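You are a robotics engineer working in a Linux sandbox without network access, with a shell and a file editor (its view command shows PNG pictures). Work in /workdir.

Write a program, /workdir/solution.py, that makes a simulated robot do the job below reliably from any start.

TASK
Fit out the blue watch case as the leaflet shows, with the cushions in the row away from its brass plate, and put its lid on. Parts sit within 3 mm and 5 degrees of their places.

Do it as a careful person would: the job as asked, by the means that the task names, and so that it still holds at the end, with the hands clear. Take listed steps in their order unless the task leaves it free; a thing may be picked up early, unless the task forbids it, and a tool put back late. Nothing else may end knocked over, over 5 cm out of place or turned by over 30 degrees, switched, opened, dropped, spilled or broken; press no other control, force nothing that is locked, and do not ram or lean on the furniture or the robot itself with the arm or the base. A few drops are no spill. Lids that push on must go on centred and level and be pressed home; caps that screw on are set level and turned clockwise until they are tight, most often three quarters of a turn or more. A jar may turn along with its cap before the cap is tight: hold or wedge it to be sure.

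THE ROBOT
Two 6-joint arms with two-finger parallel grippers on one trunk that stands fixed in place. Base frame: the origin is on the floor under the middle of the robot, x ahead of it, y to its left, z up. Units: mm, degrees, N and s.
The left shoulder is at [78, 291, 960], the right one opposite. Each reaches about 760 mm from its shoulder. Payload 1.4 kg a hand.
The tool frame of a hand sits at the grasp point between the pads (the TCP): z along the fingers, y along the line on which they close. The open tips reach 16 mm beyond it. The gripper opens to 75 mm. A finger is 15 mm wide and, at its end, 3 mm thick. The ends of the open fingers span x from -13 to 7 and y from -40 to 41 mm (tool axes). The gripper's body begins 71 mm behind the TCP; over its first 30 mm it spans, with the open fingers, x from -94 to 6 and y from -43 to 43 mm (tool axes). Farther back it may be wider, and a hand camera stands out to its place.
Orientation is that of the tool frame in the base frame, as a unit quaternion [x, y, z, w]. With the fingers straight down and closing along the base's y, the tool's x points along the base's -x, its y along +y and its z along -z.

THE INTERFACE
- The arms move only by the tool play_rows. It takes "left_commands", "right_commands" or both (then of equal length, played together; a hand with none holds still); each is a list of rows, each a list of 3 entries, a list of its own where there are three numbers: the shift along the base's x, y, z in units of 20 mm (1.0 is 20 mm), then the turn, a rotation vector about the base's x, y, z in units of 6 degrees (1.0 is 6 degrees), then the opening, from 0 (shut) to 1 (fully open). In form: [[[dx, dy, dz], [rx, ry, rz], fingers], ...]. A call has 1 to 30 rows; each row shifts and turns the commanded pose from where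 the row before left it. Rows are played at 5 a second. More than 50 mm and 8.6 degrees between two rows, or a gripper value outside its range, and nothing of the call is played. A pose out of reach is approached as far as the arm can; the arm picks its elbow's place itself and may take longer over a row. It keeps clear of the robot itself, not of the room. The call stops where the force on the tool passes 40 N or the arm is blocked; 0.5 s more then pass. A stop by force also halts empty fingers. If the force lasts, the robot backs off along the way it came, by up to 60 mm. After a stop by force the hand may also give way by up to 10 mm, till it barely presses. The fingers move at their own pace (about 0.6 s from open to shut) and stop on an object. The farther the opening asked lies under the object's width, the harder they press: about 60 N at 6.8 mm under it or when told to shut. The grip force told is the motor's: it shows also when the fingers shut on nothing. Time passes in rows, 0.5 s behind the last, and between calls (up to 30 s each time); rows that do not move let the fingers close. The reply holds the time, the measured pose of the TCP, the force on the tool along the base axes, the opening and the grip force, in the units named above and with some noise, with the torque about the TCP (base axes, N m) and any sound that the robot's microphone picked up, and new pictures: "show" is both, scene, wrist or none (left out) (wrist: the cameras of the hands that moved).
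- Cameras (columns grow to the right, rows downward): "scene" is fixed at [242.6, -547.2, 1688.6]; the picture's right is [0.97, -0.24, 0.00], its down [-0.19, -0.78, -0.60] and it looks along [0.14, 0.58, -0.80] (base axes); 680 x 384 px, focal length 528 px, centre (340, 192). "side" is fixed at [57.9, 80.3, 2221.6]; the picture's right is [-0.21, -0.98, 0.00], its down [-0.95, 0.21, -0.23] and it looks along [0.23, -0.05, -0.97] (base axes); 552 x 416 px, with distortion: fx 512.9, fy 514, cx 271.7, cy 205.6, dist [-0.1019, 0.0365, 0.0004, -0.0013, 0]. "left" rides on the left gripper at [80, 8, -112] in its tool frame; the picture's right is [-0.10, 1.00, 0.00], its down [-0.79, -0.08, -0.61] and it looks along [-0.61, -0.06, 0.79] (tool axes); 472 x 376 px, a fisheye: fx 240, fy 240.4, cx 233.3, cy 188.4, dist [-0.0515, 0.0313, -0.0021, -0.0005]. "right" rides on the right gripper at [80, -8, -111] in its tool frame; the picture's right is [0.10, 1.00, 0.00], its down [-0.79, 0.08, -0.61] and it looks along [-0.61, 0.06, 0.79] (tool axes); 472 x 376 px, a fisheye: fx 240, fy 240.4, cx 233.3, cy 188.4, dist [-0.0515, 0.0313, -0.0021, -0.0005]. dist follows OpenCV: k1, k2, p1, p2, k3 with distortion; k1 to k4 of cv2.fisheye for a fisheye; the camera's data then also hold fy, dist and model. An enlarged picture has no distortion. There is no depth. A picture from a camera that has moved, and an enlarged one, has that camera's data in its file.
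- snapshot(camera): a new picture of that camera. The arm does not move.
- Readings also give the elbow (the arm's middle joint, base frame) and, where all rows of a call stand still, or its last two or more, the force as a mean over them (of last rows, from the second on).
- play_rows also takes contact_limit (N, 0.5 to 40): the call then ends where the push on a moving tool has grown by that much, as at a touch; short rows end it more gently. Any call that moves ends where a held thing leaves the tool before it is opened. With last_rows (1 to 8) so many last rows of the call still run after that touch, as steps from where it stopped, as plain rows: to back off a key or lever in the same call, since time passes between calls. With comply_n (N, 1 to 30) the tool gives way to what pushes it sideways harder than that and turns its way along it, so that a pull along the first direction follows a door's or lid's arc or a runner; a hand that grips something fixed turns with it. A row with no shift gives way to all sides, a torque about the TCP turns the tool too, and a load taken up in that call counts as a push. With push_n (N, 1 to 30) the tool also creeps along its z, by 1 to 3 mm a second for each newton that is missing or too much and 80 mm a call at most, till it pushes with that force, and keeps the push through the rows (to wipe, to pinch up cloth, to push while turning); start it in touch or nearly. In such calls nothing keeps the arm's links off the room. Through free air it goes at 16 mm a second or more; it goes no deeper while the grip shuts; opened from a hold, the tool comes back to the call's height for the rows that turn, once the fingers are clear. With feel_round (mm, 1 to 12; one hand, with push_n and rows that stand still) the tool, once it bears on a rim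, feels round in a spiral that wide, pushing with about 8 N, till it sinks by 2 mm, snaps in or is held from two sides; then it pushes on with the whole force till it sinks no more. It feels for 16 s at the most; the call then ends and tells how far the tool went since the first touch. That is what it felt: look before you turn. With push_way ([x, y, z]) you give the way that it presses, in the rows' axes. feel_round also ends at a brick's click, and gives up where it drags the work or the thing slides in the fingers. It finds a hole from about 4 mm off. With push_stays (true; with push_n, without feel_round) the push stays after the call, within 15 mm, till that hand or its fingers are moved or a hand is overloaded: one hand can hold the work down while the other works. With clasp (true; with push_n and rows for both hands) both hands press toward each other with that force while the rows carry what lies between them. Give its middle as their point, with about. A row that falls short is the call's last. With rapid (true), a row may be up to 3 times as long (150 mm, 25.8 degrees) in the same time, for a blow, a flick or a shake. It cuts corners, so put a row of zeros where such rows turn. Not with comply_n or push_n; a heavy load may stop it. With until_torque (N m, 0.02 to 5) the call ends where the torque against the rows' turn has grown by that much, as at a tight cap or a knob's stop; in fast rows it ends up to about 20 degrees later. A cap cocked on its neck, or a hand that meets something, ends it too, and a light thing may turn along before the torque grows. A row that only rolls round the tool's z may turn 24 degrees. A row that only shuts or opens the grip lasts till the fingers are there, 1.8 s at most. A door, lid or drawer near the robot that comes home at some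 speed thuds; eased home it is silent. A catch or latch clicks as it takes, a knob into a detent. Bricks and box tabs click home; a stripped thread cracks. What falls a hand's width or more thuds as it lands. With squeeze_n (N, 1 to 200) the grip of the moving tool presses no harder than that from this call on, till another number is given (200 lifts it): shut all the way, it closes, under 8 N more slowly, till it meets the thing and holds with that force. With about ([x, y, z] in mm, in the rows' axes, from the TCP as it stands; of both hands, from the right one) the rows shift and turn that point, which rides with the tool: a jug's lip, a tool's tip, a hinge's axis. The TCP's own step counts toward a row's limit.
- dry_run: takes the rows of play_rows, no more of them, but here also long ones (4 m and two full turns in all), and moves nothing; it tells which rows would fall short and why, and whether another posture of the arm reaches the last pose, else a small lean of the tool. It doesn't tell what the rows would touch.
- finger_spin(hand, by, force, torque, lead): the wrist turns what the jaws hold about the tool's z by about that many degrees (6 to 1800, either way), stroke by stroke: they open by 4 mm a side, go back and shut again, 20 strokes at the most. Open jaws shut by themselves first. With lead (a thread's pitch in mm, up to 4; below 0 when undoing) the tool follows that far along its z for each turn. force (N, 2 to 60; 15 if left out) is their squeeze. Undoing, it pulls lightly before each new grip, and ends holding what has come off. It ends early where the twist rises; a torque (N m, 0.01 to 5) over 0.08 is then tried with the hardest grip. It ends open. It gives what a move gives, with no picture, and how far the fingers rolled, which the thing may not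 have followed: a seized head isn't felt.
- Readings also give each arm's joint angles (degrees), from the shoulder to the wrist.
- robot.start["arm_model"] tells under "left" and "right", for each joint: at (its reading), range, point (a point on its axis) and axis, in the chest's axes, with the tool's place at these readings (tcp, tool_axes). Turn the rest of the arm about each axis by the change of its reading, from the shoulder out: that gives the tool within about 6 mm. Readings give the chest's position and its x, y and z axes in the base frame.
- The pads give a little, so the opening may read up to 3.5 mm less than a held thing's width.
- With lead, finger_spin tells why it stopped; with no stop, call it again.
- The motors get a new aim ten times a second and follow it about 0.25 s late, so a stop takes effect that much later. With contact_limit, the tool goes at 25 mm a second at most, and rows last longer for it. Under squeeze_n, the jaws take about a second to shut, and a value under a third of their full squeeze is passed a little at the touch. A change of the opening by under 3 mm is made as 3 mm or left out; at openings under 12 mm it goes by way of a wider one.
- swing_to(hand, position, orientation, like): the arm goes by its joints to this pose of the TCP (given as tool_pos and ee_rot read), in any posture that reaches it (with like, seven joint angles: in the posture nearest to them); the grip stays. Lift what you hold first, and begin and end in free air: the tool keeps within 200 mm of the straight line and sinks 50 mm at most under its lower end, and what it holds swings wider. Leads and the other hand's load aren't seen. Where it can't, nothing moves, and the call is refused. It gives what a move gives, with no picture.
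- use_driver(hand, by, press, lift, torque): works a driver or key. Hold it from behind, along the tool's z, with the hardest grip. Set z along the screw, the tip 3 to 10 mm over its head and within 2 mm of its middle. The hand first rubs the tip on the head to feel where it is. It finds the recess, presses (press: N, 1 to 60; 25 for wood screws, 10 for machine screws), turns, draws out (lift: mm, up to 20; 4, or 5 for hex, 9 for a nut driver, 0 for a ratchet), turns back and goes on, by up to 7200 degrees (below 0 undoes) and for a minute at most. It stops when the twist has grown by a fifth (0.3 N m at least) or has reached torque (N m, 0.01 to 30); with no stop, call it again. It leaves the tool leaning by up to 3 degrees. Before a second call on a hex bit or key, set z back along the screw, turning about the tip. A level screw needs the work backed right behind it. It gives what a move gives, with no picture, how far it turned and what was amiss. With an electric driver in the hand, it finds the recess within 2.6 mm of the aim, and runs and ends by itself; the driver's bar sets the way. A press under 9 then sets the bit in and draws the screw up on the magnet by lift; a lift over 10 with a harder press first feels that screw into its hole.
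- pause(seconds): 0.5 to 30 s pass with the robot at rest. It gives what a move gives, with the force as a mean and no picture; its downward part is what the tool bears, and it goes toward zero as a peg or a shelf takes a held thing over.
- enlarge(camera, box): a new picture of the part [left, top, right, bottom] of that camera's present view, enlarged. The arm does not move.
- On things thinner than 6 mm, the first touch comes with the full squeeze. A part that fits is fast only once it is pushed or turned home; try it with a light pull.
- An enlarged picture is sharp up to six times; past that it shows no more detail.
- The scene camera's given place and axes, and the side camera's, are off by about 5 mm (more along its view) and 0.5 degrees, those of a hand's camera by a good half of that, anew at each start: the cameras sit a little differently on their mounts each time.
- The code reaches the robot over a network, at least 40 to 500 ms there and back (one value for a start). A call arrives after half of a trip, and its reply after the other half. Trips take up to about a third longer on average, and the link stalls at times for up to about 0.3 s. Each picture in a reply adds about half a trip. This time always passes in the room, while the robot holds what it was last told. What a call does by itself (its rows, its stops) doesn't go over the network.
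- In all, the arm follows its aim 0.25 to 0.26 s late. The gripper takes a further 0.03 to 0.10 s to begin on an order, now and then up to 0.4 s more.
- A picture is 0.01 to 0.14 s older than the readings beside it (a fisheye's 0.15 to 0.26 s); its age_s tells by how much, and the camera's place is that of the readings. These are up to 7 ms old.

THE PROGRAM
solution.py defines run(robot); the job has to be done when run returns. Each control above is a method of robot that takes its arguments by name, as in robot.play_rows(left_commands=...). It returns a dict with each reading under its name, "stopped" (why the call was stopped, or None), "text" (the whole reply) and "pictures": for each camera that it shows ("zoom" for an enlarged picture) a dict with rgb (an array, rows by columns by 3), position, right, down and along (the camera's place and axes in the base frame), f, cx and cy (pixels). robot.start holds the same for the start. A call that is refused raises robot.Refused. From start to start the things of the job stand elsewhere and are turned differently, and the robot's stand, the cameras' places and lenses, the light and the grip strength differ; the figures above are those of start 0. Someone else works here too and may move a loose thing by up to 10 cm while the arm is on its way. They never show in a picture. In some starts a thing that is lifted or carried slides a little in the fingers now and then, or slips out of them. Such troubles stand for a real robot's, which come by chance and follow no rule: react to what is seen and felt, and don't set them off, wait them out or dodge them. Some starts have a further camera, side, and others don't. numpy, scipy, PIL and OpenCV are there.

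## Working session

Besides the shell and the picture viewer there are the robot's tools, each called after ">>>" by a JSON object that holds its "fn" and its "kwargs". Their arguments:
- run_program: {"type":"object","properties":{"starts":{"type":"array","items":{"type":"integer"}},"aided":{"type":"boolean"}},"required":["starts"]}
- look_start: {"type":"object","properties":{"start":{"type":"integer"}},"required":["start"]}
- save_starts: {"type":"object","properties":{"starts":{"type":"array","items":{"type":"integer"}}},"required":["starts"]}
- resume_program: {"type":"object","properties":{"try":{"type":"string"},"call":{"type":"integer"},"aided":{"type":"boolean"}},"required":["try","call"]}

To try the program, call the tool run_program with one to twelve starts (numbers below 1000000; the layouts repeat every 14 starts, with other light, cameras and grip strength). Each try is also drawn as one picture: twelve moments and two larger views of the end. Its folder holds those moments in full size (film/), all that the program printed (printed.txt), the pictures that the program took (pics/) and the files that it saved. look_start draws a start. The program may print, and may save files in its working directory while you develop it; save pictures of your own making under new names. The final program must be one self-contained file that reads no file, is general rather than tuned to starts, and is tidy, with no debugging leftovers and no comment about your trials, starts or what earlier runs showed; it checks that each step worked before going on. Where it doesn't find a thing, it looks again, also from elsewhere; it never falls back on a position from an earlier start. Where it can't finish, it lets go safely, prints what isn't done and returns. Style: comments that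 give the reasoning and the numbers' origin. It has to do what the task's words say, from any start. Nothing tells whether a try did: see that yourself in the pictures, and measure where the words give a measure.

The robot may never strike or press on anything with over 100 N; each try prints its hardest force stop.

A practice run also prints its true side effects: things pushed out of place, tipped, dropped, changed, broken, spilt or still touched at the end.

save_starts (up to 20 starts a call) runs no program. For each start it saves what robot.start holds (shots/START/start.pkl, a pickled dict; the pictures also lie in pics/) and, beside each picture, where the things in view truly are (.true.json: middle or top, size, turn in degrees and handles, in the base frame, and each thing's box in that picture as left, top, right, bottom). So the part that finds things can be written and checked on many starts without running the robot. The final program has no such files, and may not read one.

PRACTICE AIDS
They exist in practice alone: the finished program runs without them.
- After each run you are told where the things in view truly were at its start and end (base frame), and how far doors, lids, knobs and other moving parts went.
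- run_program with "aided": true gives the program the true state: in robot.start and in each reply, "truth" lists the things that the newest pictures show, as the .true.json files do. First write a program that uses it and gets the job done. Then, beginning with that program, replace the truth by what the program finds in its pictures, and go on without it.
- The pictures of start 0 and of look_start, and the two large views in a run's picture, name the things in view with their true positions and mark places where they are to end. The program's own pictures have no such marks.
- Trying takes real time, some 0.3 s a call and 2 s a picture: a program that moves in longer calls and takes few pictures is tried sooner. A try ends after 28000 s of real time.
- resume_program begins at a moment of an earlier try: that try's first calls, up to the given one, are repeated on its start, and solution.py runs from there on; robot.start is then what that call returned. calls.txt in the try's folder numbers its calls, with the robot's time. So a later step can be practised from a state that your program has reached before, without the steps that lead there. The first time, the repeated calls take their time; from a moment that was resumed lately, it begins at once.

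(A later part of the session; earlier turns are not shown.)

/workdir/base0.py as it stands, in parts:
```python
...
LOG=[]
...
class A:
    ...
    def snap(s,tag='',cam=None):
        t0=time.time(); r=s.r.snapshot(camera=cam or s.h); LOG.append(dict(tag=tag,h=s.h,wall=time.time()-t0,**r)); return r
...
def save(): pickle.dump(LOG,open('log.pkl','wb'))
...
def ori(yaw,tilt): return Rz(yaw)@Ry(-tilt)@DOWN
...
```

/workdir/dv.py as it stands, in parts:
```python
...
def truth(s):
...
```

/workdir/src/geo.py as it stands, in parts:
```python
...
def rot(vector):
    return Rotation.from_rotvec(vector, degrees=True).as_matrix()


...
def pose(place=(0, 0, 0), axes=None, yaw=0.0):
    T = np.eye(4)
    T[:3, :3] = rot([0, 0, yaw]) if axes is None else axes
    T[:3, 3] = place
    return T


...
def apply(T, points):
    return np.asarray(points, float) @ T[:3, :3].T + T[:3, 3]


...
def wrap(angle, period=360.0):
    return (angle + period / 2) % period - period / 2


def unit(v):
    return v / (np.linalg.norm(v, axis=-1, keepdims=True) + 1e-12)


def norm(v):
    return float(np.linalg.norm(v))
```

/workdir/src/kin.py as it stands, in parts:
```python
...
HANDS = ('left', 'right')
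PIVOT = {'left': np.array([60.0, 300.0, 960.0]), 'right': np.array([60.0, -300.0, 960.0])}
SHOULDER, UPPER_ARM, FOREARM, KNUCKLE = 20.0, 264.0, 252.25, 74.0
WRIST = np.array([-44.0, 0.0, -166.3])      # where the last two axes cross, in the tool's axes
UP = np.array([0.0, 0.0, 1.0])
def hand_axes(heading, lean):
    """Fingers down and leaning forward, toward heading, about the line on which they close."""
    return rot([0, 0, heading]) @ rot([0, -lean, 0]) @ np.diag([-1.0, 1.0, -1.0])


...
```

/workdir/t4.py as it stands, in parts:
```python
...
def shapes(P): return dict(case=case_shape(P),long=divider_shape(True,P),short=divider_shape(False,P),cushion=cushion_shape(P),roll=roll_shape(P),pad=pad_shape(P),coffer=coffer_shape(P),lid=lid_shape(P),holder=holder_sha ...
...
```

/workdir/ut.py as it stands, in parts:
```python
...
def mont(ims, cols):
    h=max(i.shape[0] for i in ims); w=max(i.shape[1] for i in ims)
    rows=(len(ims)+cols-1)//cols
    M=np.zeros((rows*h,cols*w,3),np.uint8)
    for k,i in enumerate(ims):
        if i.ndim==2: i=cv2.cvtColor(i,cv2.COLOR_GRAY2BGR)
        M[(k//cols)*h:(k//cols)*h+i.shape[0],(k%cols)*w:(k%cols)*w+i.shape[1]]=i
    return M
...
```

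```bash
cd /workdir && cat base0.py dv.py t6.py ba.py ut.py && cat solution.py
```

```text
import numpy as np, cv2, pickle, time
from scipy.spatial.transform import Rotation as Rot
LOG=[]
def Rz(a): return Rot.from_euler('z',a,degrees=True).as_matrix()
DOWN=np.diag([-1.,1,-1])
class A:
    def __init__(s,robot,h):
        s.r=robot; s.h=h; s.last=robot.start; s.p,s.R=s.pose(); s.g=1.0
    def pose(s):
        return np.array(s.last[s.h+'_tool_pos'],float), Rot.from_quat(s.last[s.h+'_ee_rot']).as_matrix()
    def go(s,p=None,R=None,g=None,step=30,hold=0,tag='',rstep=8,**kw):
        p=s.p if p is None else np.array(p,float); R=s.R if R is None else R
        if g is not None: s.g=g
        d=p-s.p; w=Rot.from_matrix(R@s.R.T).as_rotvec(degrees=True)
        n=int(max(1,np.ceil(np.linalg.norm(d)/step),np.ceil(np.linalg.norm(w)/rstep)))
        rows=[[list(map(float,d/n/20)),list(map(float,w/n/6)),float(s.g)]]*n+[[[0,0,0],[0,0,0],float(s.g)]]*hold
        t0=time.time()
        for i in range(0,len(rows),30):
            s.last=s.r.play_rows(**{s.h+'_commands':rows[i:i+30]},**kw)
        s.p,s.R=p,R
        LOG.append(dict(tag=tag,h=s.h,cp=p,cR=R,wall=time.time()-t0,**s.last))
        return s.last
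    def snap(s,tag='',cam=None):
        t0=time.time(); r=s.r.snapshot(camera=cam or s.h); LOG.append(dict(tag=tag,h=s.h,wall=time.time()-t0,**r)); return r
    def zoom(s,box,tag='',cam=None):
        t0=time.time(); r=s.r.enlarge(camera=cam or s.h,box=box); LOG.append(dict(tag=tag,h=s.h,wall=time.time()-t0,**r)); return r
def save(): pickle.dump(LOG,open('log.pkl','wb'))
def Ry(a): return Rot.from_euler('y',a,degrees=True).as_matrix()
def Rx(a): return Rot.from_euler('x',a,degrees=True).as_matrix()
def ori(yaw,tilt): return Rz(yaw)@Ry(-tilt)@DOWN
def proj(p,X):
    d=np.atleast_2d(X)-p['position']; x,y,z=d@p['right'],d@p['down'],d@p['along']
    if p.get('model')=='fisheye':
        r=np.hypot(x,y)+1e-9; t=np.arctan2(r,z); k=p['dist']; t2=t*t
        s=t*(1+t2*(k[0]+t2*(k[1]+t2*(k[2]+t2*k[3]))))/r
        return np.c_[p['cx']+p['f']*x*s,p['cy']+p['fy']*y*s]
    return np.c_[p['cx']+p['f']*x/z,p['cy']+p['f']*y/z]
def zoomat(a,pic,X,w,tag,cam=None):
    u,v=proj(pic,X)[0]; H,W=pic['rgb'].shape[:2]; h=w*H/W
    try: a.zoom([int(max(0,u-w)),int(max(0,v-h)),int(min(W,u+w)),int(min(H,v+h))],tag,cam)
    except a.r.Refused as e: print(e)
import sys; sys.path.insert(0,'/workdir/src')
import pickle, json, glob, time
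from vis import *
from ut import mont
np.set_printoptions(precision=2, suppress=True, linewidth=200)
def draw(pic,cam,bodies,matched=None,scale=2,L=None):
    im=cv2.resize(pic.rgb[...,::-1].astype(np.uint8),None,fx=scale,fy=scale,interpolation=cv2.INTER_CUBIC)
    matched=[i for i,b in enumerate(bodies) if len(b.shape.edges)] if matched is None else matched
    L=L or Lines(pic,cam,bodies,matched,3,spacing=4)
    if len(L.uv):
        pl,w=L.nearest(np.zeros(len(L.uv)),1.5)
        for uv,p,ww in zip(L.uv,pl,w):
            c=(0,255,0) if ww>0.25 and abs(p)<0.6 else (0,255,255) if ww>0.25 and abs(p)<1.5 else (0,0,255)
            cv2.circle(im,tuple(np.rint(((uv+.5)*scale-.5)*16).astype(int)),14,c,-1,cv2.LINE_AA,4)
    return im
def toolT(l,h): return pose(l[h+'_tool_pos'],Rotation.from_quat(l[h+'_ee_rot']).as_matrix())
KIND={'watch case':'case','long divider':'long','short divider':'short','watch cushion':'cushion','ring roll':'roll','cufflink pad':'pad','stud coffer':'coffer','case lid':'lid','divider holder':'holder'}
def truth(s):
    seen={}
    for f in glob.glob(f'/workdir/shots/{s}/pics/*.true.json'):
        for t in json.load(open(f))['things']:
            if t['name'] in KIND: seen[(t['name'],tuple(t['centre']))]=t
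    out=[(KIND[t['name']],pose(t['centre'][:2]+[t['foot_top_z'][0]],yaw=t['yaw'])) for k,t in sorted(seen.items())]
    if not any(k=='holder' for k,_ in out):
        T=[T for k,T in out if k=='long'][0]; out.append(('holder',T@pose([0,-48,-8])))
    return out
from ba import *
from kin import *
views,tr,_=pickle.load(open('ba4.pkl','rb'))
views=[v for v in views if v['i'] not in (12,14)]
for v in views: v['Tt']=nudged(v['Tt'],np.array([0,0,.8,0,0,0]))
free=[k for k in P if k not in('f0','f1','f5','ftip','ox','plx','pl0','pl1','plt','cr','lr','nc','oc','yi0','ch')]
tr=ba(views,tr,P,free,iters=12,first=3.)
pickle.dump((views,tr,P),open('ba4b.pkl','wb'))
ims=[draw(v['pic'],v['Tt']@v['M'],v['B'],scale=1) [:400] for v in views if v['i'] in (24,49,44,48,74,55)]
cv2.imwrite('v/a.png',mont(ims,3))
for h in HANDS:
    Js=[];ys=[]
    for v in views:
        if v['h']!=h or v['i']!=v['grp'] and v['i']!=15: continue
        T=v['T']; pts,ax,m=posture(h,T); y=twist_to(T,v['Tt'])
        J=np.c_[np.cross(ax,T[:3,3]-pts)*np.pi/180,ax].T
        Rm=np.zeros((6,6)); Rm[:3,:3]=T[:3,:3]; Rm[3:,3:]=T[:3,:3]
        com=apply(T,[-44,0,-110]); lever=np.cross(com-pts,-UP); tau=(lever*ax).sum(1)/300
        Js.append(np.c_[J,J[:,1:5]*tau[1:5],Rm,np.eye(6)[:,:3]]); ys.append(y)
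    W=np.tile([1,1,1,3,3,3.],len(Js)); A=np.vstack(Js)*W[:,None]; y=np.concatenate(ys)*W
    for name,sig in (('joint',[3]*6+[1e-3]*4+[3,3,3,.3,.3,.3]+[1e-3]*3),('+sag',[3]*6+[5]*4+[3,3,3,.3,.3,.3]+[1e-3]*3),('+base',[3]*6+[5]*4+[3,3,3,.3,.3,.3]+[5]*3)):
        x=np.linalg.solve(A.T@A/.25+np.diag(1/np.array(sig)**2),A.T@y/.25); r=((y-A@x)/W).reshape(-1,6)
        print(h,name,x,'rms',r.std(0))
    print(r)
from dv import *
from t4 import shapes
import shapes as SH
def vidx(sh):
    out=[];o=0
    for s in sh.solids:
        for e in s.edges:
            out.append([o+np.argmin(np.linalg.norm(s.points-e[k:k+3],axis=1)) for k in (0,3)])
        o+=len(s.points)
    return np.array(out).reshape(-1,2)
def ba(views,tr,P,free,iters=10,first=2.5,sig={},show=True):
    grps=sorted({v['grp'] for v in views}); G={g:[v for v in views if v['grp']==g][0]['Tt'].copy() for g in grps}
    tr0=[T.copy() for k,T in tr]; tr=[[k,T.copy()] for k,T in tr]; P0=dict(P); mounts={'left':np.zeros(3),'right':np.zeros(3)}; pix=np.zeros(4)
    nP=len(free); oO=nP; oG=oO+3*len(tr); oM=oG+6*len(grps); oX=oM+6; N=oX+4
    for it in range(iters):
        S=shapes(P); VI={k:vidx(s) for k,s in S.items()}; D={k:np.zeros(s.points.shape+(nP,)) for k,s in S.items()}
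        for j,n in enumerate(free):
            S2=shapes(dict(P,**{n:P[n]+1e-3}))
            for k in S: D[k][...,j]=np.clip((S2[k].points-S[k].points)/1e-3,-3,3)
        H=np.zeros((N,N)); b=np.zeros(N); res=[]; spread=max(1.0,first*0.8**it)
        for v in views:
            pic=v['pic']; Tt=G[v['grp']]; g=v['g']; m=mounts[v['h']]; z=pic.fisheye is None
            if not hasattr(pic,'m0'): pic.m0=pic.middle.copy()
            pic.middle=pic.m0+pix[2*z:2*z+2]
            kinds=[k for k,_ in tr]+['fp','fm','palm']
            B=[Body(S[k],X) for k,X in tr]+[Body(S['fp'],Tt@pose(m+[0,g/2,0])),Body(S['fm'],Tt@pose(m+[0,-g/2,0])),Body(S['palm'],Tt)]
            v['B']=B; v['Tt']=Tt; sp=spread*(pic.focal[0]/240)**.7
            L=Lines(pic,Tt@v['M'],B,range(len(B)-1),3*sp); n=len(L.uv)
            if not n: continue
            J=np.zeros((n,N)); world=L.owner<len(tr); gi=oG+6*grps.index(v['grp'])
            J[world,gi:gi+6]=-L.jacobian(Tt)[world]
            J[:,oX+2*z:oX+2*z+2]=L.across
            for o in np.unique(L.owner):
                r=L.owner==o; k=kinds[o]; sh=S[k]; e=L.edge[r]; Xl=apply(inv(B[o].T),L.X[r]); a,c=sh.edges[e,0],sh.edges[e,1]
                s=(((Xl-a)*(c-a)).sum(1)/((c-a)**2).sum(1))[:,None,None]
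                J[r,:nP]=np.einsum('ni,nij->nj',L.gradient[r]@B[o].T[:3,:3],D[k][VI[k][e,0]]*(1-s)+D[k][VI[k][e,1]]*s)
                if o<len(tr): J[r,oO+3*o:oO+3*o+3]=L.jacobian(B[o].T)[r][:,[0,1,5]]
                else: mi=oM+3*(v['h']=='right'); J[r,mi:mi+3]=L.gradient[r]@Tt[:3,:3]
            pl,w=L.nearest(np.zeros(n),sp); w=w*L.clean/(1+(pl/(.5*sp))**2)/.5**2*np.where(world,1,0.3)
            H+=J.T@(J*w[:,None]); b+=J.T@(w*pl); res+=list(abs(pl[(w>0.3)&world]))
        pr=np.full(N,1e-3); mu=np.zeros(N)
        for j,n in enumerate(free): pr[j]=1/sig.get(n,2.)**2; mu[j]=P0[n]-P[n]
        for o in range(len(tr)): pr[oO+3*o:oO+3*o+3]=10; mu[oO+3*o:oO+3*o+3]=twist_to(tr[o][1],tr0[o])[[0,1,5]]
        pr[oM:oX]=.3; mu[oM:oX]=-np.r_[mounts['left'],mounts['right']]; pr[oX:]=[1e3,1e3,1,1]; mu[oX:]=-pix
        C=np.linalg.inv(H+np.diag(pr)); x=C@(b+pr*mu)
        for j,n in enumerate(free): P[n]+=x[j]
        for o in range(len(tr)): d=x[oO+3*o:oO+3*o+3]; tr[o][1]=nudged(tr[o][1],np.array([d[0],d[1],0,0,0,d[2]]))
        for j,g in enumerate(grps): G[g]=nudged(G[g],x[oG+6*j:oG+6*j+6])
        mounts['left']+=x[oM:oM+3]; mounts['right']+=x[oM+3:oM+6]; pix+=x[oX:]
    print('res',len(res),np.median(res).round(3),'pix',pix,'mounts',mounts)
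    print(', '.join(f'{n}={P[n]:.2f}({np.sqrt(C[j,j]):.2f})' for j,n in enumerate(free)))
    return tr
if __name__=='__main__':
    views=pickle.load(open('views4.pkl','rb'))
    for v in views:
        if v['grp'] in (12,14):
            v['Tt']=nudged(v['T'],np.array([-2.5,-4,2 if v['grp']==12 else 6,-1.9,-3.7 if v['grp']==12 else -2.7,-1.4]))
    free=[k for k in P if k not in('f4','f5','ft3','ftip','ox','plx','pl0','pl1','plt','cr','lr','nc','f3')]
    tr=ba(views,truth(4),P,free,iters=14,first=3.5)
    pickle.dump((views,tr,P),open('ba4.pkl','wb'))
    ims=[draw(v['pic'],v['Tt']@v['M'],v['B'],scale=1) [:400] for v in views if v['i'] in (5,14,16,19,20,24,38,49,56,59,62,68)]
    cv2.imwrite('v/a.png',mont(ims,3))
import numpy as np, cv2
def mont(ims, cols):
    h=max(i.shape[0] for i in ims); w=max(i.shape[1] for i in ims)
    rows=(len(ims)+cols-1)//cols
    M=np.zeros((rows*h,cols*w,3),np.uint8)
    for k,i in enumerate(ims):
        if i.ndim==2: i=cv2.cvtColor(i,cv2.COLOR_GRAY2BGR)
        M[(k//cols)*h:(k//cols)*h+i.shape[0],(k%cols)*w:(k%cols)*w+i.shape[1]]=i
    return M
if __name__=='__main__':
    import sys
    out,cols,scale=sys.argv[1],int(sys.argv[2]),float(sys.argv[3])
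    ims=[]
    for f in sys.argv[4:]:
        im=cv2.resize(cv2.imread(f),None,fx=scale,fy=scale,interpolation=cv2.INTER_CUBIC if scale>1 else cv2.INTER_AREA)
        cv2.putText(im,f.split('/')[-1][:-4],(3,14),0,0.5,(0,255,255),1)
        ims.append(im)
    cv2.imwrite(out,mont(ims,cols))
import numpy as np, cv2, pickle, time
from scipy.spatial.transform import Rotation as Rot
LOG=[]
def Rz(a): return Rot.from_euler('z',a,degrees=True).as_matrix()
DOWN=np.diag([-1.,1,-1])
class A:
    def __init__(s,robot,h):
        s.r=robot; s.h=h; s.last=robot.start; s.p,s.R=s.pose(); s.g=1.0
    def pose(s):
        return np.array(s.last[s.h+'_tool_pos'],float), Rot.from_quat(s.last[s.h+'_ee_rot']).as_matrix()
    def go(s,p=None,R=None,g=None,step=30,hold=0,tag='',rstep=8,**kw):
        p=s.p if p is None else np.array(p,float); R=s.R if R is None else R
        if g is not None: s.g=g
        d=p-s.p; w=Rot.from_matrix(R@s.R.T).as_rotvec(degrees=True)
        n=int(max(1,np.ceil(np.linalg.norm(d)/step),np.ceil(np.linalg.norm(w)/rstep)))
        rows=[[list(map(float,d/n/20)),list(map(float,w/n/6)),float(s.g)]]*n+[[[0,0,0],[0,0,0],float(s.g)]]*hold
        t0=time.time()
        for i in range(0,len(rows),30):
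            s.last=s.r.play_rows(**{s.h+'_commands':rows[i:i+30]},**kw)
        s.p,s.R=p,R
        LOG.append(dict(tag=tag,h=s.h,cp=p,cR=R,wall=time.time()-t0,**s.last))
        return s.last
    def snap(s,tag='',cam=None):
        t0=time.time(); r=s.r.snapshot(camera=cam or s.h); LOG.append(dict(tag=tag,h=s.h,wall=time.time()-t0,**r)); return r
    def zoom(s,box,tag='',cam=None):
        t0=time.time(); r=s.r.enlarge(camera=cam or s.h,box=box); LOG.append(dict(tag=tag,h=s.h,wall=time.time()-t0,**r)); return r
def save(): pickle.dump(LOG,open('log.pkl','wb'))
def Ry(a): return Rot.from_euler('y',a,degrees=True).as_matrix()
def Rx(a): return Rot.from_euler('x',a,degrees=True).as_matrix()
def ori(yaw,tilt): return Rz(yaw)@Ry(-tilt)@DOWN
def proj(p,X):
    d=np.atleast_2d(X)-p['position']; x,y,z=d@p['right'],d@p['down'],d@p['along']
    if p.get('model')=='fisheye':
        r=np.hypot(x,y)+1e-9; t=np.arctan2(r,z); k=p['dist']; t2=t*t
        s=t*(1+t2*(k[0]+t2*(k[1]+t2*(k[2]+t2*k[3]))))/r
        return np.c_[p['cx']+p['f']*x*s,p['cy']+p['fy']*y*s]
    return np.c_[p['cx']+p['f']*x/z,p['cy']+p['f']*y/z]
def zoomat(a,pic,X,w,tag,cam=None):
    u,v=proj(pic,X)[0]; H,W=pic['rgb'].shape[:2]; h=w*H/W
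    try: a.zoom([int(max(0,u-w)),int(max(0,v-h)),int(min(W,u+w)),int(min(H,v+h))],tag,cam)
    except a.r.Refused as e: print(e)
def run(robot):
    L=A(robot,'left'); R=A(robot,'right')
    LOG.append(dict(tag='start',**robot.start))
    sc=robot.start['pictures']['scene']
    c=np.array([521,208,0.]); Rc=Rz(-101)
    def cs(x,y,z): return c+Rc@[x,y,0]+[0,0,z]
    def view(a,p,o,tag,g=None,zs=(),w=45):
        a.go(p,o,g=g,hold=3,tag='mv'); pic=a.snap(tag)['pictures'][a.h]
        for X in zs: zoomat(a,pic,X,w,tag+'z')
        return pic
    view(L,[330,230,870],ori(-6,0),'holder')
    view(L,[400,228,830],ori(-6,20),'holder',zs=[[367,223,762],[335,226,762]],w=60)
    view(L,[330,228,830],ori(-6,20),'holder')
    view(L,[330,228,830],ori(60,0),'holder')
    view(L,cs(0,0,850),ori(-11,0),'case')
    view(L,cs(0,0,830),ori(-11,30),'case',zs=[cs(0,60,765),cs(-120,0,765)],w=60)
    view(L,cs(0,20,815),ori(-11,10),'case',zs=[cs(0,-60,776),cs(0,60,765),cs(0,0,800)],w=60)
    view(L,cs(-80,0,820),ori(40,10),'case',zs=[cs(-120,0,770)],w=60)
    view(L,cs(-60,0,820),ori(79,0),'case')
    view(L,cs(60,0,820),ori(-70,20),'case',zs=[cs(120,0,770)],w=60)
    view(L,cs(60,0,820),ori(-101,0),'case')
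    view(L,cs(100,0,830),ori(-11,35),'case')
    view(L,[450,480,870],ori(0,0),'lid')
    view(L,[480,490,850],ori(50,20),'lid',zs=[[450,498,790]],w=100)
    view(L,[450,498,850],ori(-29,0),'lid')
    view(L,[400,100,860],ori(-30,0),'parts')
    p=view(L,[400,200,900],ori(-48,0),'fing',g=0.5)
    zoomat(L,sc,np.array([400,200,880]),57,'fingz','scene')
    zoomat(L,sc,np.array([380,220,990]),90,'fingz','scene')
    p=view(L,[400,200,900],ori(42,0),'fing',g=0.3,zs=[[400,200,895]])
    zoomat(L,sc,np.array([400,200,900]),57,'fingz','scene')
    zoomat(L,sc,np.array([380,180,980]),90,'fingz','scene')
    view(R,[400,-200,900],ori(20,0),'parts')
    view(R,[440,-70,840],ori(16,10),'parts',zs=[[432,-73,760]],w=80)
    view(R,[430,10,840],ori(30,25),'parts',zs=[[431,17,760]],w=80)
    view(R,[560,-60,830],ori(20,35),'parts',zs=[[578,-59,760]],w=70)
    view(R,[560,-140,830],ori(10,35),'parts',zs=[[580,-147,760]],w=70)
    view(R,[472,-166,830],ori(14,0),'parts',zs=[[472,-166,760]],w=70)
    view(R,[320,-23,830],ori(60,0),'parts')
    view(R,[300,-300,950],ori(0,0),'parts')
    # pinch the front wall and slide the case
    view(L,cs(30,-60,830),ori(79,0),'wall',g=0.45)
    view(L,cs(30,-60,778),ori(79,0),'wall')
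    L.go(g=0,hold=4,squeeze_n=20,tag='grip'); L.snap('wall')
    L.go(L.p+[-70,-30,0]*np.array([0.6,-2.0,0]),step=4,hold=2,tag='drag'); L.snap('wall')
    L.go(g=0.45,hold=3); L.go(L.p+[0,0,80]); L.snap('wall')
    save()
```

View /workdir/start0/pics/000_scene.png

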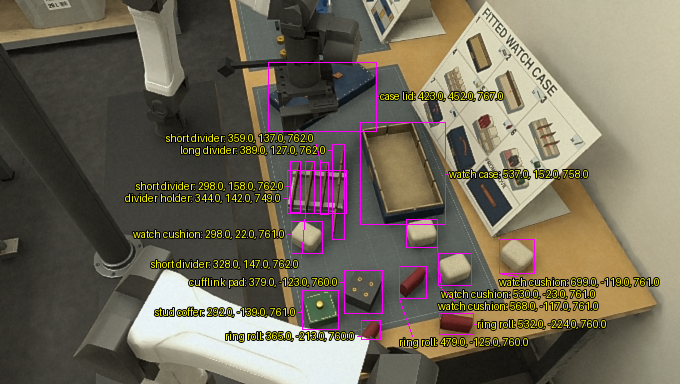

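View /workdir/start0/pics/000_side.png

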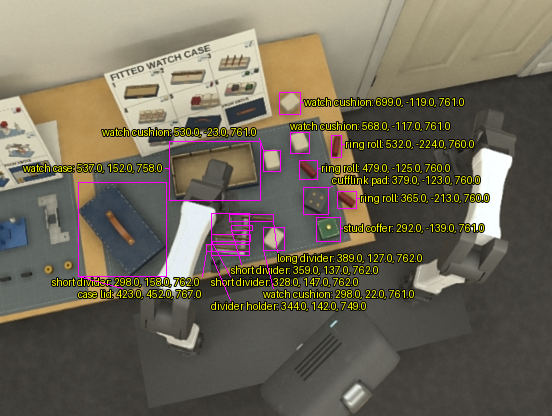

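```bash
cd /workdir && cat > t7.py <<'E'
from dv import *
import shapes as SH
import matplotlib
E
python3 -c "import matplotlib" ; cat > t7.py <<'E'
from dv import *
from t4 import shapes
import shapes as SH
S=shapes(SH.P)
ims=[]
for s in range(14):
    im=np.full((330,520,3),255,np.uint8)
    def px(p): return np.c_[(620-p[:,1])*0.5, (860-p[:,0])*0.5]
    for c,col in (((60,300),(255,0,0)),((60,-300),(0,0,255))):
        for r in (490,616,675): cv2.circle(im,tuple(px(np.array([c]))[0].astype(int)),int(r*.5),tuple(int(0.4*x+150) for x in col),1,cv2.LINE_AA)
    for k,T in truth(s):
        p=px(apply(T,S[k].points)).astype(np.float32)
        col={'case':(120,60,20),'lid':(200,100,0),'long':(0,80,140),'short':(0,80,140),'holder':(150,150,150),'cushion':(0,180,200),'roll':(0,0,200),'pad':(0,0,0),'coffer':(0,150,0)}[k]
        cv2.polylines(im,[cv2.convexHull(p).astype(np.int32)],True,col,1,cv2.LINE_AA)
    cv2.putText(im,str(s),(5,20),0,0.7,(0,0,0),2); cv2.rectangle(im,(0,0),(519,329),(0,0,0))
    ims.append(im)
cv2.imwrite('v/a.png',mont(ims,3))
E
python3 t7.py; cat t4.py; cat shots/0/pics/000_scene.true.json | head -c 2500; ls pics runs
```

```text
from dv import *
def shapes(P): return dict(case=case_shape(P),long=divider_shape(True,P),short=divider_shape(False,P),cushion=cushion_shape(P),roll=roll_shape(P),pad=pad_shape(P),coffer=coffer_shape(P),lid=lid_shape(P),holder=holder_shape(P),fp=finger_shape(1,P),fm=finger_shape(-1,P),palm=palm_shape())
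if __name__=='__main__':
    S=shapes(P); LOG=pickle.load(open('runs/008_start4/log.pkl','rb')); tr=truth(4)
    rng=np.random.default_rng(0); views=[]; ims=[]
    for i,l in enumerate(LOG[1:77],1):
        if 'cp' in l: last=l; continue
        h=l['h']; k,p=list(l['pictures'].items())[0]; pic=Picture(p); T=toolT(last,h)
        if l['tag']=='fingz' and p['rgb'].shape[1]>600: continue
        if k=='zoom': views.append(dict(views[-1],pic=pic,i=i)); continue
        M=inv(T)@pic.told; g=last[h+'_finger_gap']; Tt=T.copy(); t0=time.time()
        def scene(Tt): return [Body(S[k],X) for k,X in tr]+[Body(S['fp'],Tt@pose([0,g/2,0])),Body(S['fm'],Tt@pose([0,-g/2,0])),Body(S['palm'],Tt)]
        for reach,s in ((35,1),(12,.3),(4,.1)):
            L=Lines(pic,Tt@M,scene(Tt),range(len(tr)),reach); F=np.diag([6,6,6,3,3,3.])*s; J=-L.jacobian(Tt)@F
            x=search(L,J,slice(None),rng) if reach>5 else np.zeros(6)
            x,_=refine(L,J,x,np.zeros(6),(3,2,1.5,1.5)); Tt=nudged(Tt,F@x)
        print(i,h,twist_to(T,Tt),np.delete(last[h+'_joint angles'],2),round(time.time()-t0,2))
        views.append(dict(pic=pic,i=i,g=g,h=h,M=M,T=T,Tt=Tt,grp=i,q=last[h+'_joint angles']))
        if i in (2,14,26,35,55,67): ims.append(draw(pic,Tt@M,scene(Tt),scale=1.5))
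    cv2.imwrite('v/a.png',mont(ims,2)); pickle.dump(views,open('views4.pkl','wb'))
{"time_s": 0.0, "things": [{"name": "watch case", "centre": [537.0, 152.0, 758.0], "size": [253.0, 134.0, 36.0], "yaw": -92.0, "tilt": 0, "foot_top_z": [740.0, 776.0], "box": [360, 122, 445, 224]}, {"name": "long divider", "centre": [389.0, 127.0, 762.0], "size": [242.0, 4.0, 28.0], "yaw": -108.0, "tilt": 0, "foot_top_z": [748.0, 776.0], "box": [332, 144, 344, 239]}, {"name": "short divider", "centre": [359.0, 137.0, 762.0], "size": [122.0, 4.0, 28.0], "yaw": -108.0, "tilt": 0, "foot_top_z": [748.0, 776.0], "box": [320, 162, 328, 214]}, {"name": "short divider", "centre": [328.0, 147.0, 762.0], "size": [122.0, 4.0, 28.0], "yaw": -108.0, "tilt": 0, "foot_top_z": [748.0, 776.0], "box": [305, 161, 314, 213]}, {"name": "short divider", "centre": [298.0, 158.0, 762.0], "size": [122.0, 4.0, 28.0], "yaw": -108.0, "tilt": 0, "foot_top_z": [748.0, 776.0], "box": [290, 161, 300, 212]}, {"name": "watch cushion", "centre": [699.0, -119.0, 761.0], "size": [44.0, 55.0, 42.0], "yaw": 28.0, "tilt": 0, "foot_top_z": [740.0, 782.0], "box": [499, 239, 534, 273]}, {"name": "watch cushion", "centre": [298.0, 22.0, 761.0], "size": [44.0, 55.0, 42.0], "yaw": 45.0, "tilt": 0, "foot_top_z": [740.0, 782.0], "box": [291, 221, 322, 253]}, {"name": "watch cushion", "centre": [530.0, -23.0, 761.0], "size": [44.0, 55.0, 42.0], "yaw": -89.0, "tilt": 0, "foot_top_z": [740.0, 782.0], "box": [406, 219, 437, 247]}, {"name": "watch cushion", "centre": [568.0, -117.0, 761.0], "size": [44.0, 55.0, 42.0], "yaw": -81.0, "tilt": 0, "foot_top_z": [740.0, 782.0], "box": [438, 253, 471, 285]}, {"name": "ring roll", "centre": [479.0, -125.0, 760.0], "size": [18.0, 55.0, 41.0], "yaw": -59.0, "tilt": 0, "foot_top_z": [740.0, 781.0], "box":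 [399, 266, 426, 298]}, {"name": "ring roll", "centre": [365.0, -213.0, 760.0], "size": [18.0, 55.0, 41.0], "yaw": 131.0, "tilt": 0, "foot_top_z": [740.0, 781.0], "box": [361, 320, 380, 339]}, {"name": "ring roll", "centre": [532.0, -224.0, 760.0], "size": [18.0, 55.0, 41.0], "yaw": 67.0, "tilt": 0, "foot_top_z": [740.0, 781.0], "box": [439, 313, 473, 334]}, {"name": "cufflink pad", "centre": [379.0, -123.0, 760.0], "size": [55.0, 55.0, 40.0], "yaw": -129.0, "tilt": 0, "foot_top_z": [740.0, 780.0], "box": [344, 270, 382, 313]}, {"name": "stud coffer", "centre": [292.0, -139.0, 761.0], "size": [55.0, 55.0, 43.0], "yaw": -87.0, "tilt": 0, "foot_top_z": [740.0, 783.0], "box": [302, 290, 338, 329]}, {"name": "case lid", "centre": [423.0, 452.0, 767.0], "size": [253.0, 133.pics:

runs:
002_start4
003_start4
004_start0
004_start11
004_start5
004_start9
005_start4
006_start4
008_start4Traceback (most recent call last):
  File "<string>", line 1, in <module>
    import matplotlib
ModuleNotFoundError: No module named 'matplotlib'
```

View /workdir/v/a.png

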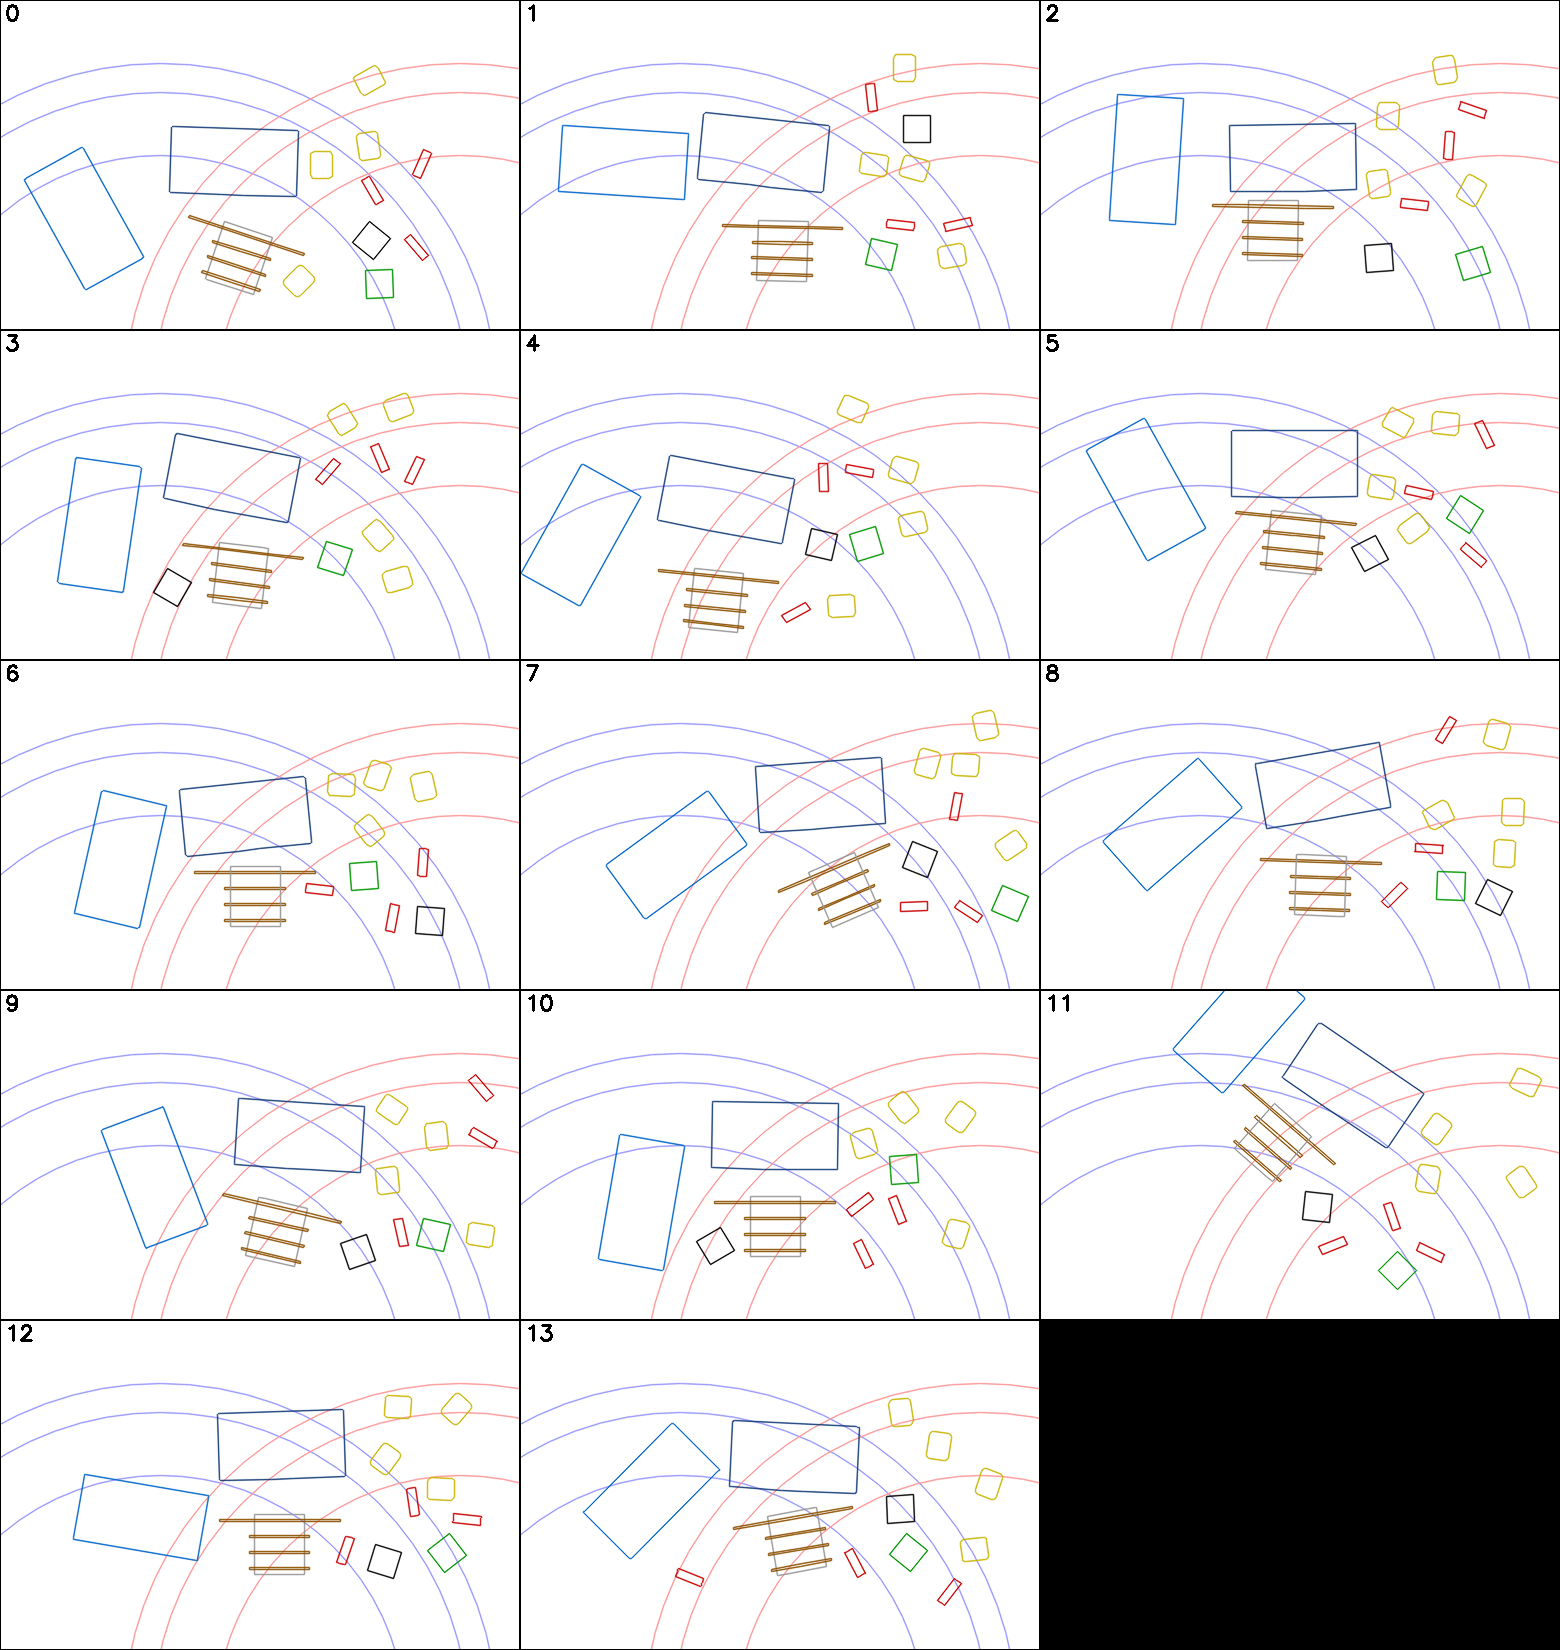

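```bash
cd /workdir && python3 - <<'E'
import pickle
s=pickle.load(open('shots/0/start.pkl','rb'))
for j in s['arm_model']['left']['joints'] if 'joints' in s['arm_model']['left'] else s['arm_model']['left'].items(): print(j)
E
cat > t8.py <<'E'
from dv import *
from kin import *
def margins(hand,T):
    wrist=T[...,:3,:3]@WRIST+T[...,:3,3]
    out=unit((wrist-PIVOT[hand])*[1,1,0]); side=np.cross(UP,out); z=T[...,:3,2]
    dot=lambda a,b:(a*b).sum(-1)
    link=unit(z-side*dot(z,side)[...,None]); v=wrist-KNUCKLE*link-PIVOT[hand]-SHOULDER*out
    span=np.linalg.norm(v,axis=-1)
    bend=np.arccos(np.clip((span**2-UPPER_ARM**2-FOREARM**2)/(2*UPPER_ARM*FOREARM),-1,1))
    lift=np.arctan2(dot(v,out),v[...,2])-np.arctan2(FOREARM*np.sin(bend),UPPER_ARM+FOREARM*np.cos(bend))
    sw=np.cross(side,link); ea=np.degrees(bend)+13.8
    pitch=wrap(np.degrees(np.arctan2(dot(link,out),link[...,2])-lift)-ea)
    roll=np.degrees(np.arctan2(dot(np.cross(sw,T[...,:3,0]),z),dot(sw,T[...,:3,0])))
    return np.min([UPPER_ARM+FOREARM-span,3*(88-abs(pitch)),3*(118-abs(roll)),3*(165-ea)],0)
def grips(heads,leans,offs,z):
    L=[(h,l,o) for h in heads for l in leans for o in offs]
    return L,np.array([pose(rot([0,0,h])@[-o,0,0]+[0,0,z],hand_axes(h,l)) for h,l,o in L])
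if __name__=='__main__':
  for s in range(14):
    tr=truth(s); g=lambda k:[T for kk,T in tr if kk==k]; C=g('case')[0]; line=f'{s:2d}'
    for name,src,dst,G in (('long',g('long')[0],C@pose([0,0,6]),grips((0,180),range(-20,41,10),(0,30,60,90),30)),('lid',g('lid')[0],C@pose([0,0,29]),grips((0,180),range(-20,51,10),(0,15),58))):
        best=(-999,)
        for h in HANDS:
            up=pose([0,0,45])
            a=np.max([np.minimum(margins(h,src@f@G[1]),margins(h,up@src@f@G[1])) for f in (np.eye(4),pose(yaw=180))],0); b=np.minimum(margins(h,dst@G[1]),margins(h,up@dst@G[1]))
            for i in range(len(a)):
                best=max(best,(round(min(a[i],b[i])),h[0],G[0][i],round(a[i]),round(b[i])))
        line+=f'  {name} {best}'
    print(line)
E
python3 t8.py
```

```text
('at', [26.68, 8.3, 0.0, 95.42, 76.08, 89.62, 26.72])
('range', [[-148.0, 173.0], [-88.0, 118.0], [0.0, 0.0], [2.0, 175.0], [-88.0, 88.0], [2.0, 178.0], [-118.0, 118.0]])
('point', [[60.0, 300.0, -40.9], [77.9, 291.0, 0.0], [77.9, 291.0, 0.0], [111.9, 273.9, 261.2], [337.3, 160.6, 261.4], [372.8, 142.8, 187.5], [337.5, 160.3, 152.1]])
('axis', [[0.0, 0.0, -1.0], [0.449, 0.8935, 0.0], [0.0, 0.0, 0.0], [0.449, 0.8935, 0.0], [0.449, 0.8935, 0.0], [0.8935, -0.449, 0.0035], [-0.0002, 0.0074, 1.0]])
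('slides', [False, False, False, False, False, False, False])
('tcp', [293.6, 159.3, 21.1])
('tool_axes', [[-1.0, -0.0006, -0.0002], [-0.0006, 1.0, -0.0074], [0.0002, -0.0074, -1.0]])
 0  long (49, 'l', (180, -20, 0), 102, 49)  lid (42, 'l', (0, 50, 0), 65, 42)
 1  long (21, 'l', (180, -20, 30), 64, 21)  lid (13, 'l', (0, 50, 0), 66, 13)
 2  long (50, 'l', (0, 40, 60), 87, 50)  lid (45, 'l', (0, 50, 15), 136, 45)
 3  long (9, 'r', (180, 40, 90), 132, 9)  lid (-13, 'l', (180, -10, 15), 29, -13)
 4  long (59, 'l', (180, -20, 90), 114, 59)  lid (40, 'l', (180, 10, 0), 79, 40)
 5  long (-1, 'l', (0, 40, 60), 87, -1)  lid (-5, 'l', (0, 50, 15), 136, -5)
 6  long (65, 'l', (0, 40, 90), 100, 65)  lid (60, 'l', (0, 50, 15), 78, 60)
 7  long (14, 'l', (0, 40, 90), 126, 14)  lid (4, 'l', (0, 50, 15), 137, 4)
 8  long (21, 'l', (0, 40, 90), 119, 21)  lid (9, 'l', (0, 50, 15), 134, 9)
 9  long (28, 'r', (180, 40, 90), 148, 28)  lid (-1, 'l', (0, 50, 15), 85, -1)
10  long (19, 'l', (0, 40, 60), 117, 19)  lid (15, 'l', (0, 50, 15), 57, 15)
11  long (29, 'r', (180, 40, 90), 58, 29)  lid (-152, 'l', (0, -20, 15), -120, -152)
12  long (-11, 'l', (0, 40, 90), 126, -11)  lid (-17, 'l', (0, 50, 15), 80, -17)
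13  long (-4, 'r', (180, 40, 90), 62, -4)  lid (-9, 'l', (0, 50, 15), 156, -9)
```

```bash
cd /workdir && python3 ut.py v/a.png 3 1 shots/0/pics/000_left.png shots/1/pics/000_left.png shots/11/pics/000_left.png shots/5/pics/000_right.png shots/7/pics/000_right.png shots/12/pics/000_right.png && python3 - <<'E'
import pickle,glob
for s in range(0,28,2):
    d=pickle.load(open(f'shots/{s}/start.pkl','rb')); print(s,d['left_tool_pos'],d['right_tool_pos'],d['left_ee_rot'],d['chest position'])
E
```

```text
0 [293.5, 159.1, 981.2] [277.3, -444.9, 1008.3] [0.0, 1.0, -0.003, 0.0] [0.2, -0.1, 960.1]
2 [312.0, 122.6, 960.2] [351.4, -181.8, 959.9] [0.001, 1.0, 0.001, 0.005] [0.1, 0.1, 960.0]
4 [301.6, 254.6, 1027.4] [297.6, -399.4, 984.4] [0.0, 1.0, 0.004, -0.004] [0.0, 0.3, 960.1]
6 [261.6, 462.0, 997.6] [262.1, -465.4, 959.1] [-0.002, 1.0, 0.011, 0.001] [-0.2, -0.0, 960.1]
8 [281.5, 431.0, 957.8] [348.1, -184.9, 960.0] [-0.001, 1.0, 0.008, -0.004] [-0.2, -0.3, 960.1]
10 [254.5, 98.7, 1024.3] [267.3, -452.1, 959.4] [0.001, 1.0, -0.004, 0.001] [-0.0, 0.1, 959.9]
12 [281.7, 432.6, 1011.0] [355.0, -172.0, 960.0] [-0.001, 1.0, 0.009, -0.002] [0.0, -0.1, 959.9]
14 [306.4, 130.4, 990.0] [274.0, -445.8, 959.5] [0.0, 1.0, -0.007, -0.001] [0.1, 0.2, 960.0]
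16 [317.0, 109.9, 960.2] [289.5, -167.8, 1017.1] [0.001, 1.0, 0.0, 0.005] [-0.0, 0.0, 960.0]
18 [311.1, 294.0, 960.5] [298.4, -400.1, 957.0] [0.0, 1.0, -0.002, -0.006] [0.1, 0.1, 959.9]
20 [311.7, 117.9, 960.4] [260.7, -465.4, 959.0] [0.003, 1.0, -0.005, 0.0] [-0.1, -0.1, 960.1]
22 [281.1, 430.2, 958.2] [327.6, -219.6, 960.1] [-0.001, 1.0, 0.007, -0.004] [0.0, -0.0, 959.9]
24 [352.2, 180.2, 960.4] [268.4, -451.9, 958.6] [-0.001, 1.0, -0.004, 0.002] [-0.0, -0.1, 959.9]
26 [318.7, 105.6, 959.7] [372.7, -204.1, 959.9] [-0.001, 1.0, 0.002, 0.004] [0.0, -0.1, 960.1]
```

View /workdir/v/a.png

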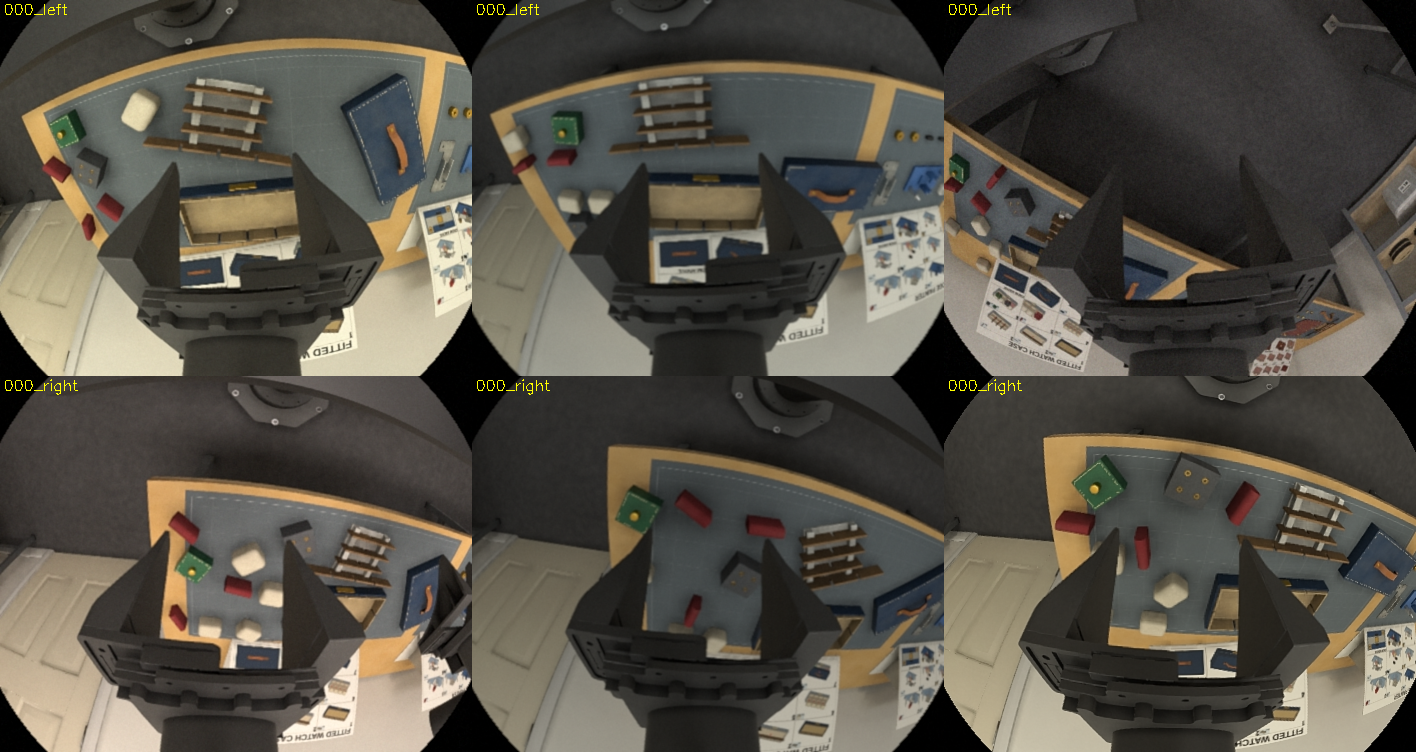

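```bash
cd /workdir && cp base0.py solution.py && cat >> solution.py <<'E'
def both(robot,L,R,pl,ol,pr,orr,hold=2):
    n=1; D=[]
    for a,p,o in ((L,pl,ol),(R,pr,orr)):
        d=np.array(p,float)-a.p; w=Rot.from_matrix(o@a.R.T).as_rotvec(degrees=True); D.append((d,w))
        n=int(max(n,np.ceil(np.linalg.norm(d)/30),np.ceil(np.linalg.norm(w)/6))); a.p,a.R=np.array(p,float),o
    rows=[[[list(map(float,d/n/20)),list(map(float,w/n/6)),1.0]]*n+[[[0,0,0],[0,0,0],1.0]]*hold for d,w in D]
    r=robot.play_rows(left_commands=rows[0],right_commands=rows[1]); LOG.append(dict(tag='mv',**r))
    for k in range(3): LOG.append(dict(tag='pause',**robot.pause(seconds=0.5)))
def run(robot):
    L=A(robot,'left'); R=A(robot,'right'); t0=time.time()
    LOG.append(dict(tag='start',**robot.start))
    both(robot,L,R,[340,260,970],ori(0,0),[340,-160,970],ori(0,0))
    L.snap('s'); R.snap('s')
    both(robot,L,R,[490,260,1020],ori(0,20),[490,-160,1020],ori(0,20))
    L.snap('s'); R.snap('s')
    LOG.append(dict(tag='wall',t0=t0,t1=time.time()))
    save()
E
```

```text
(no output)
```

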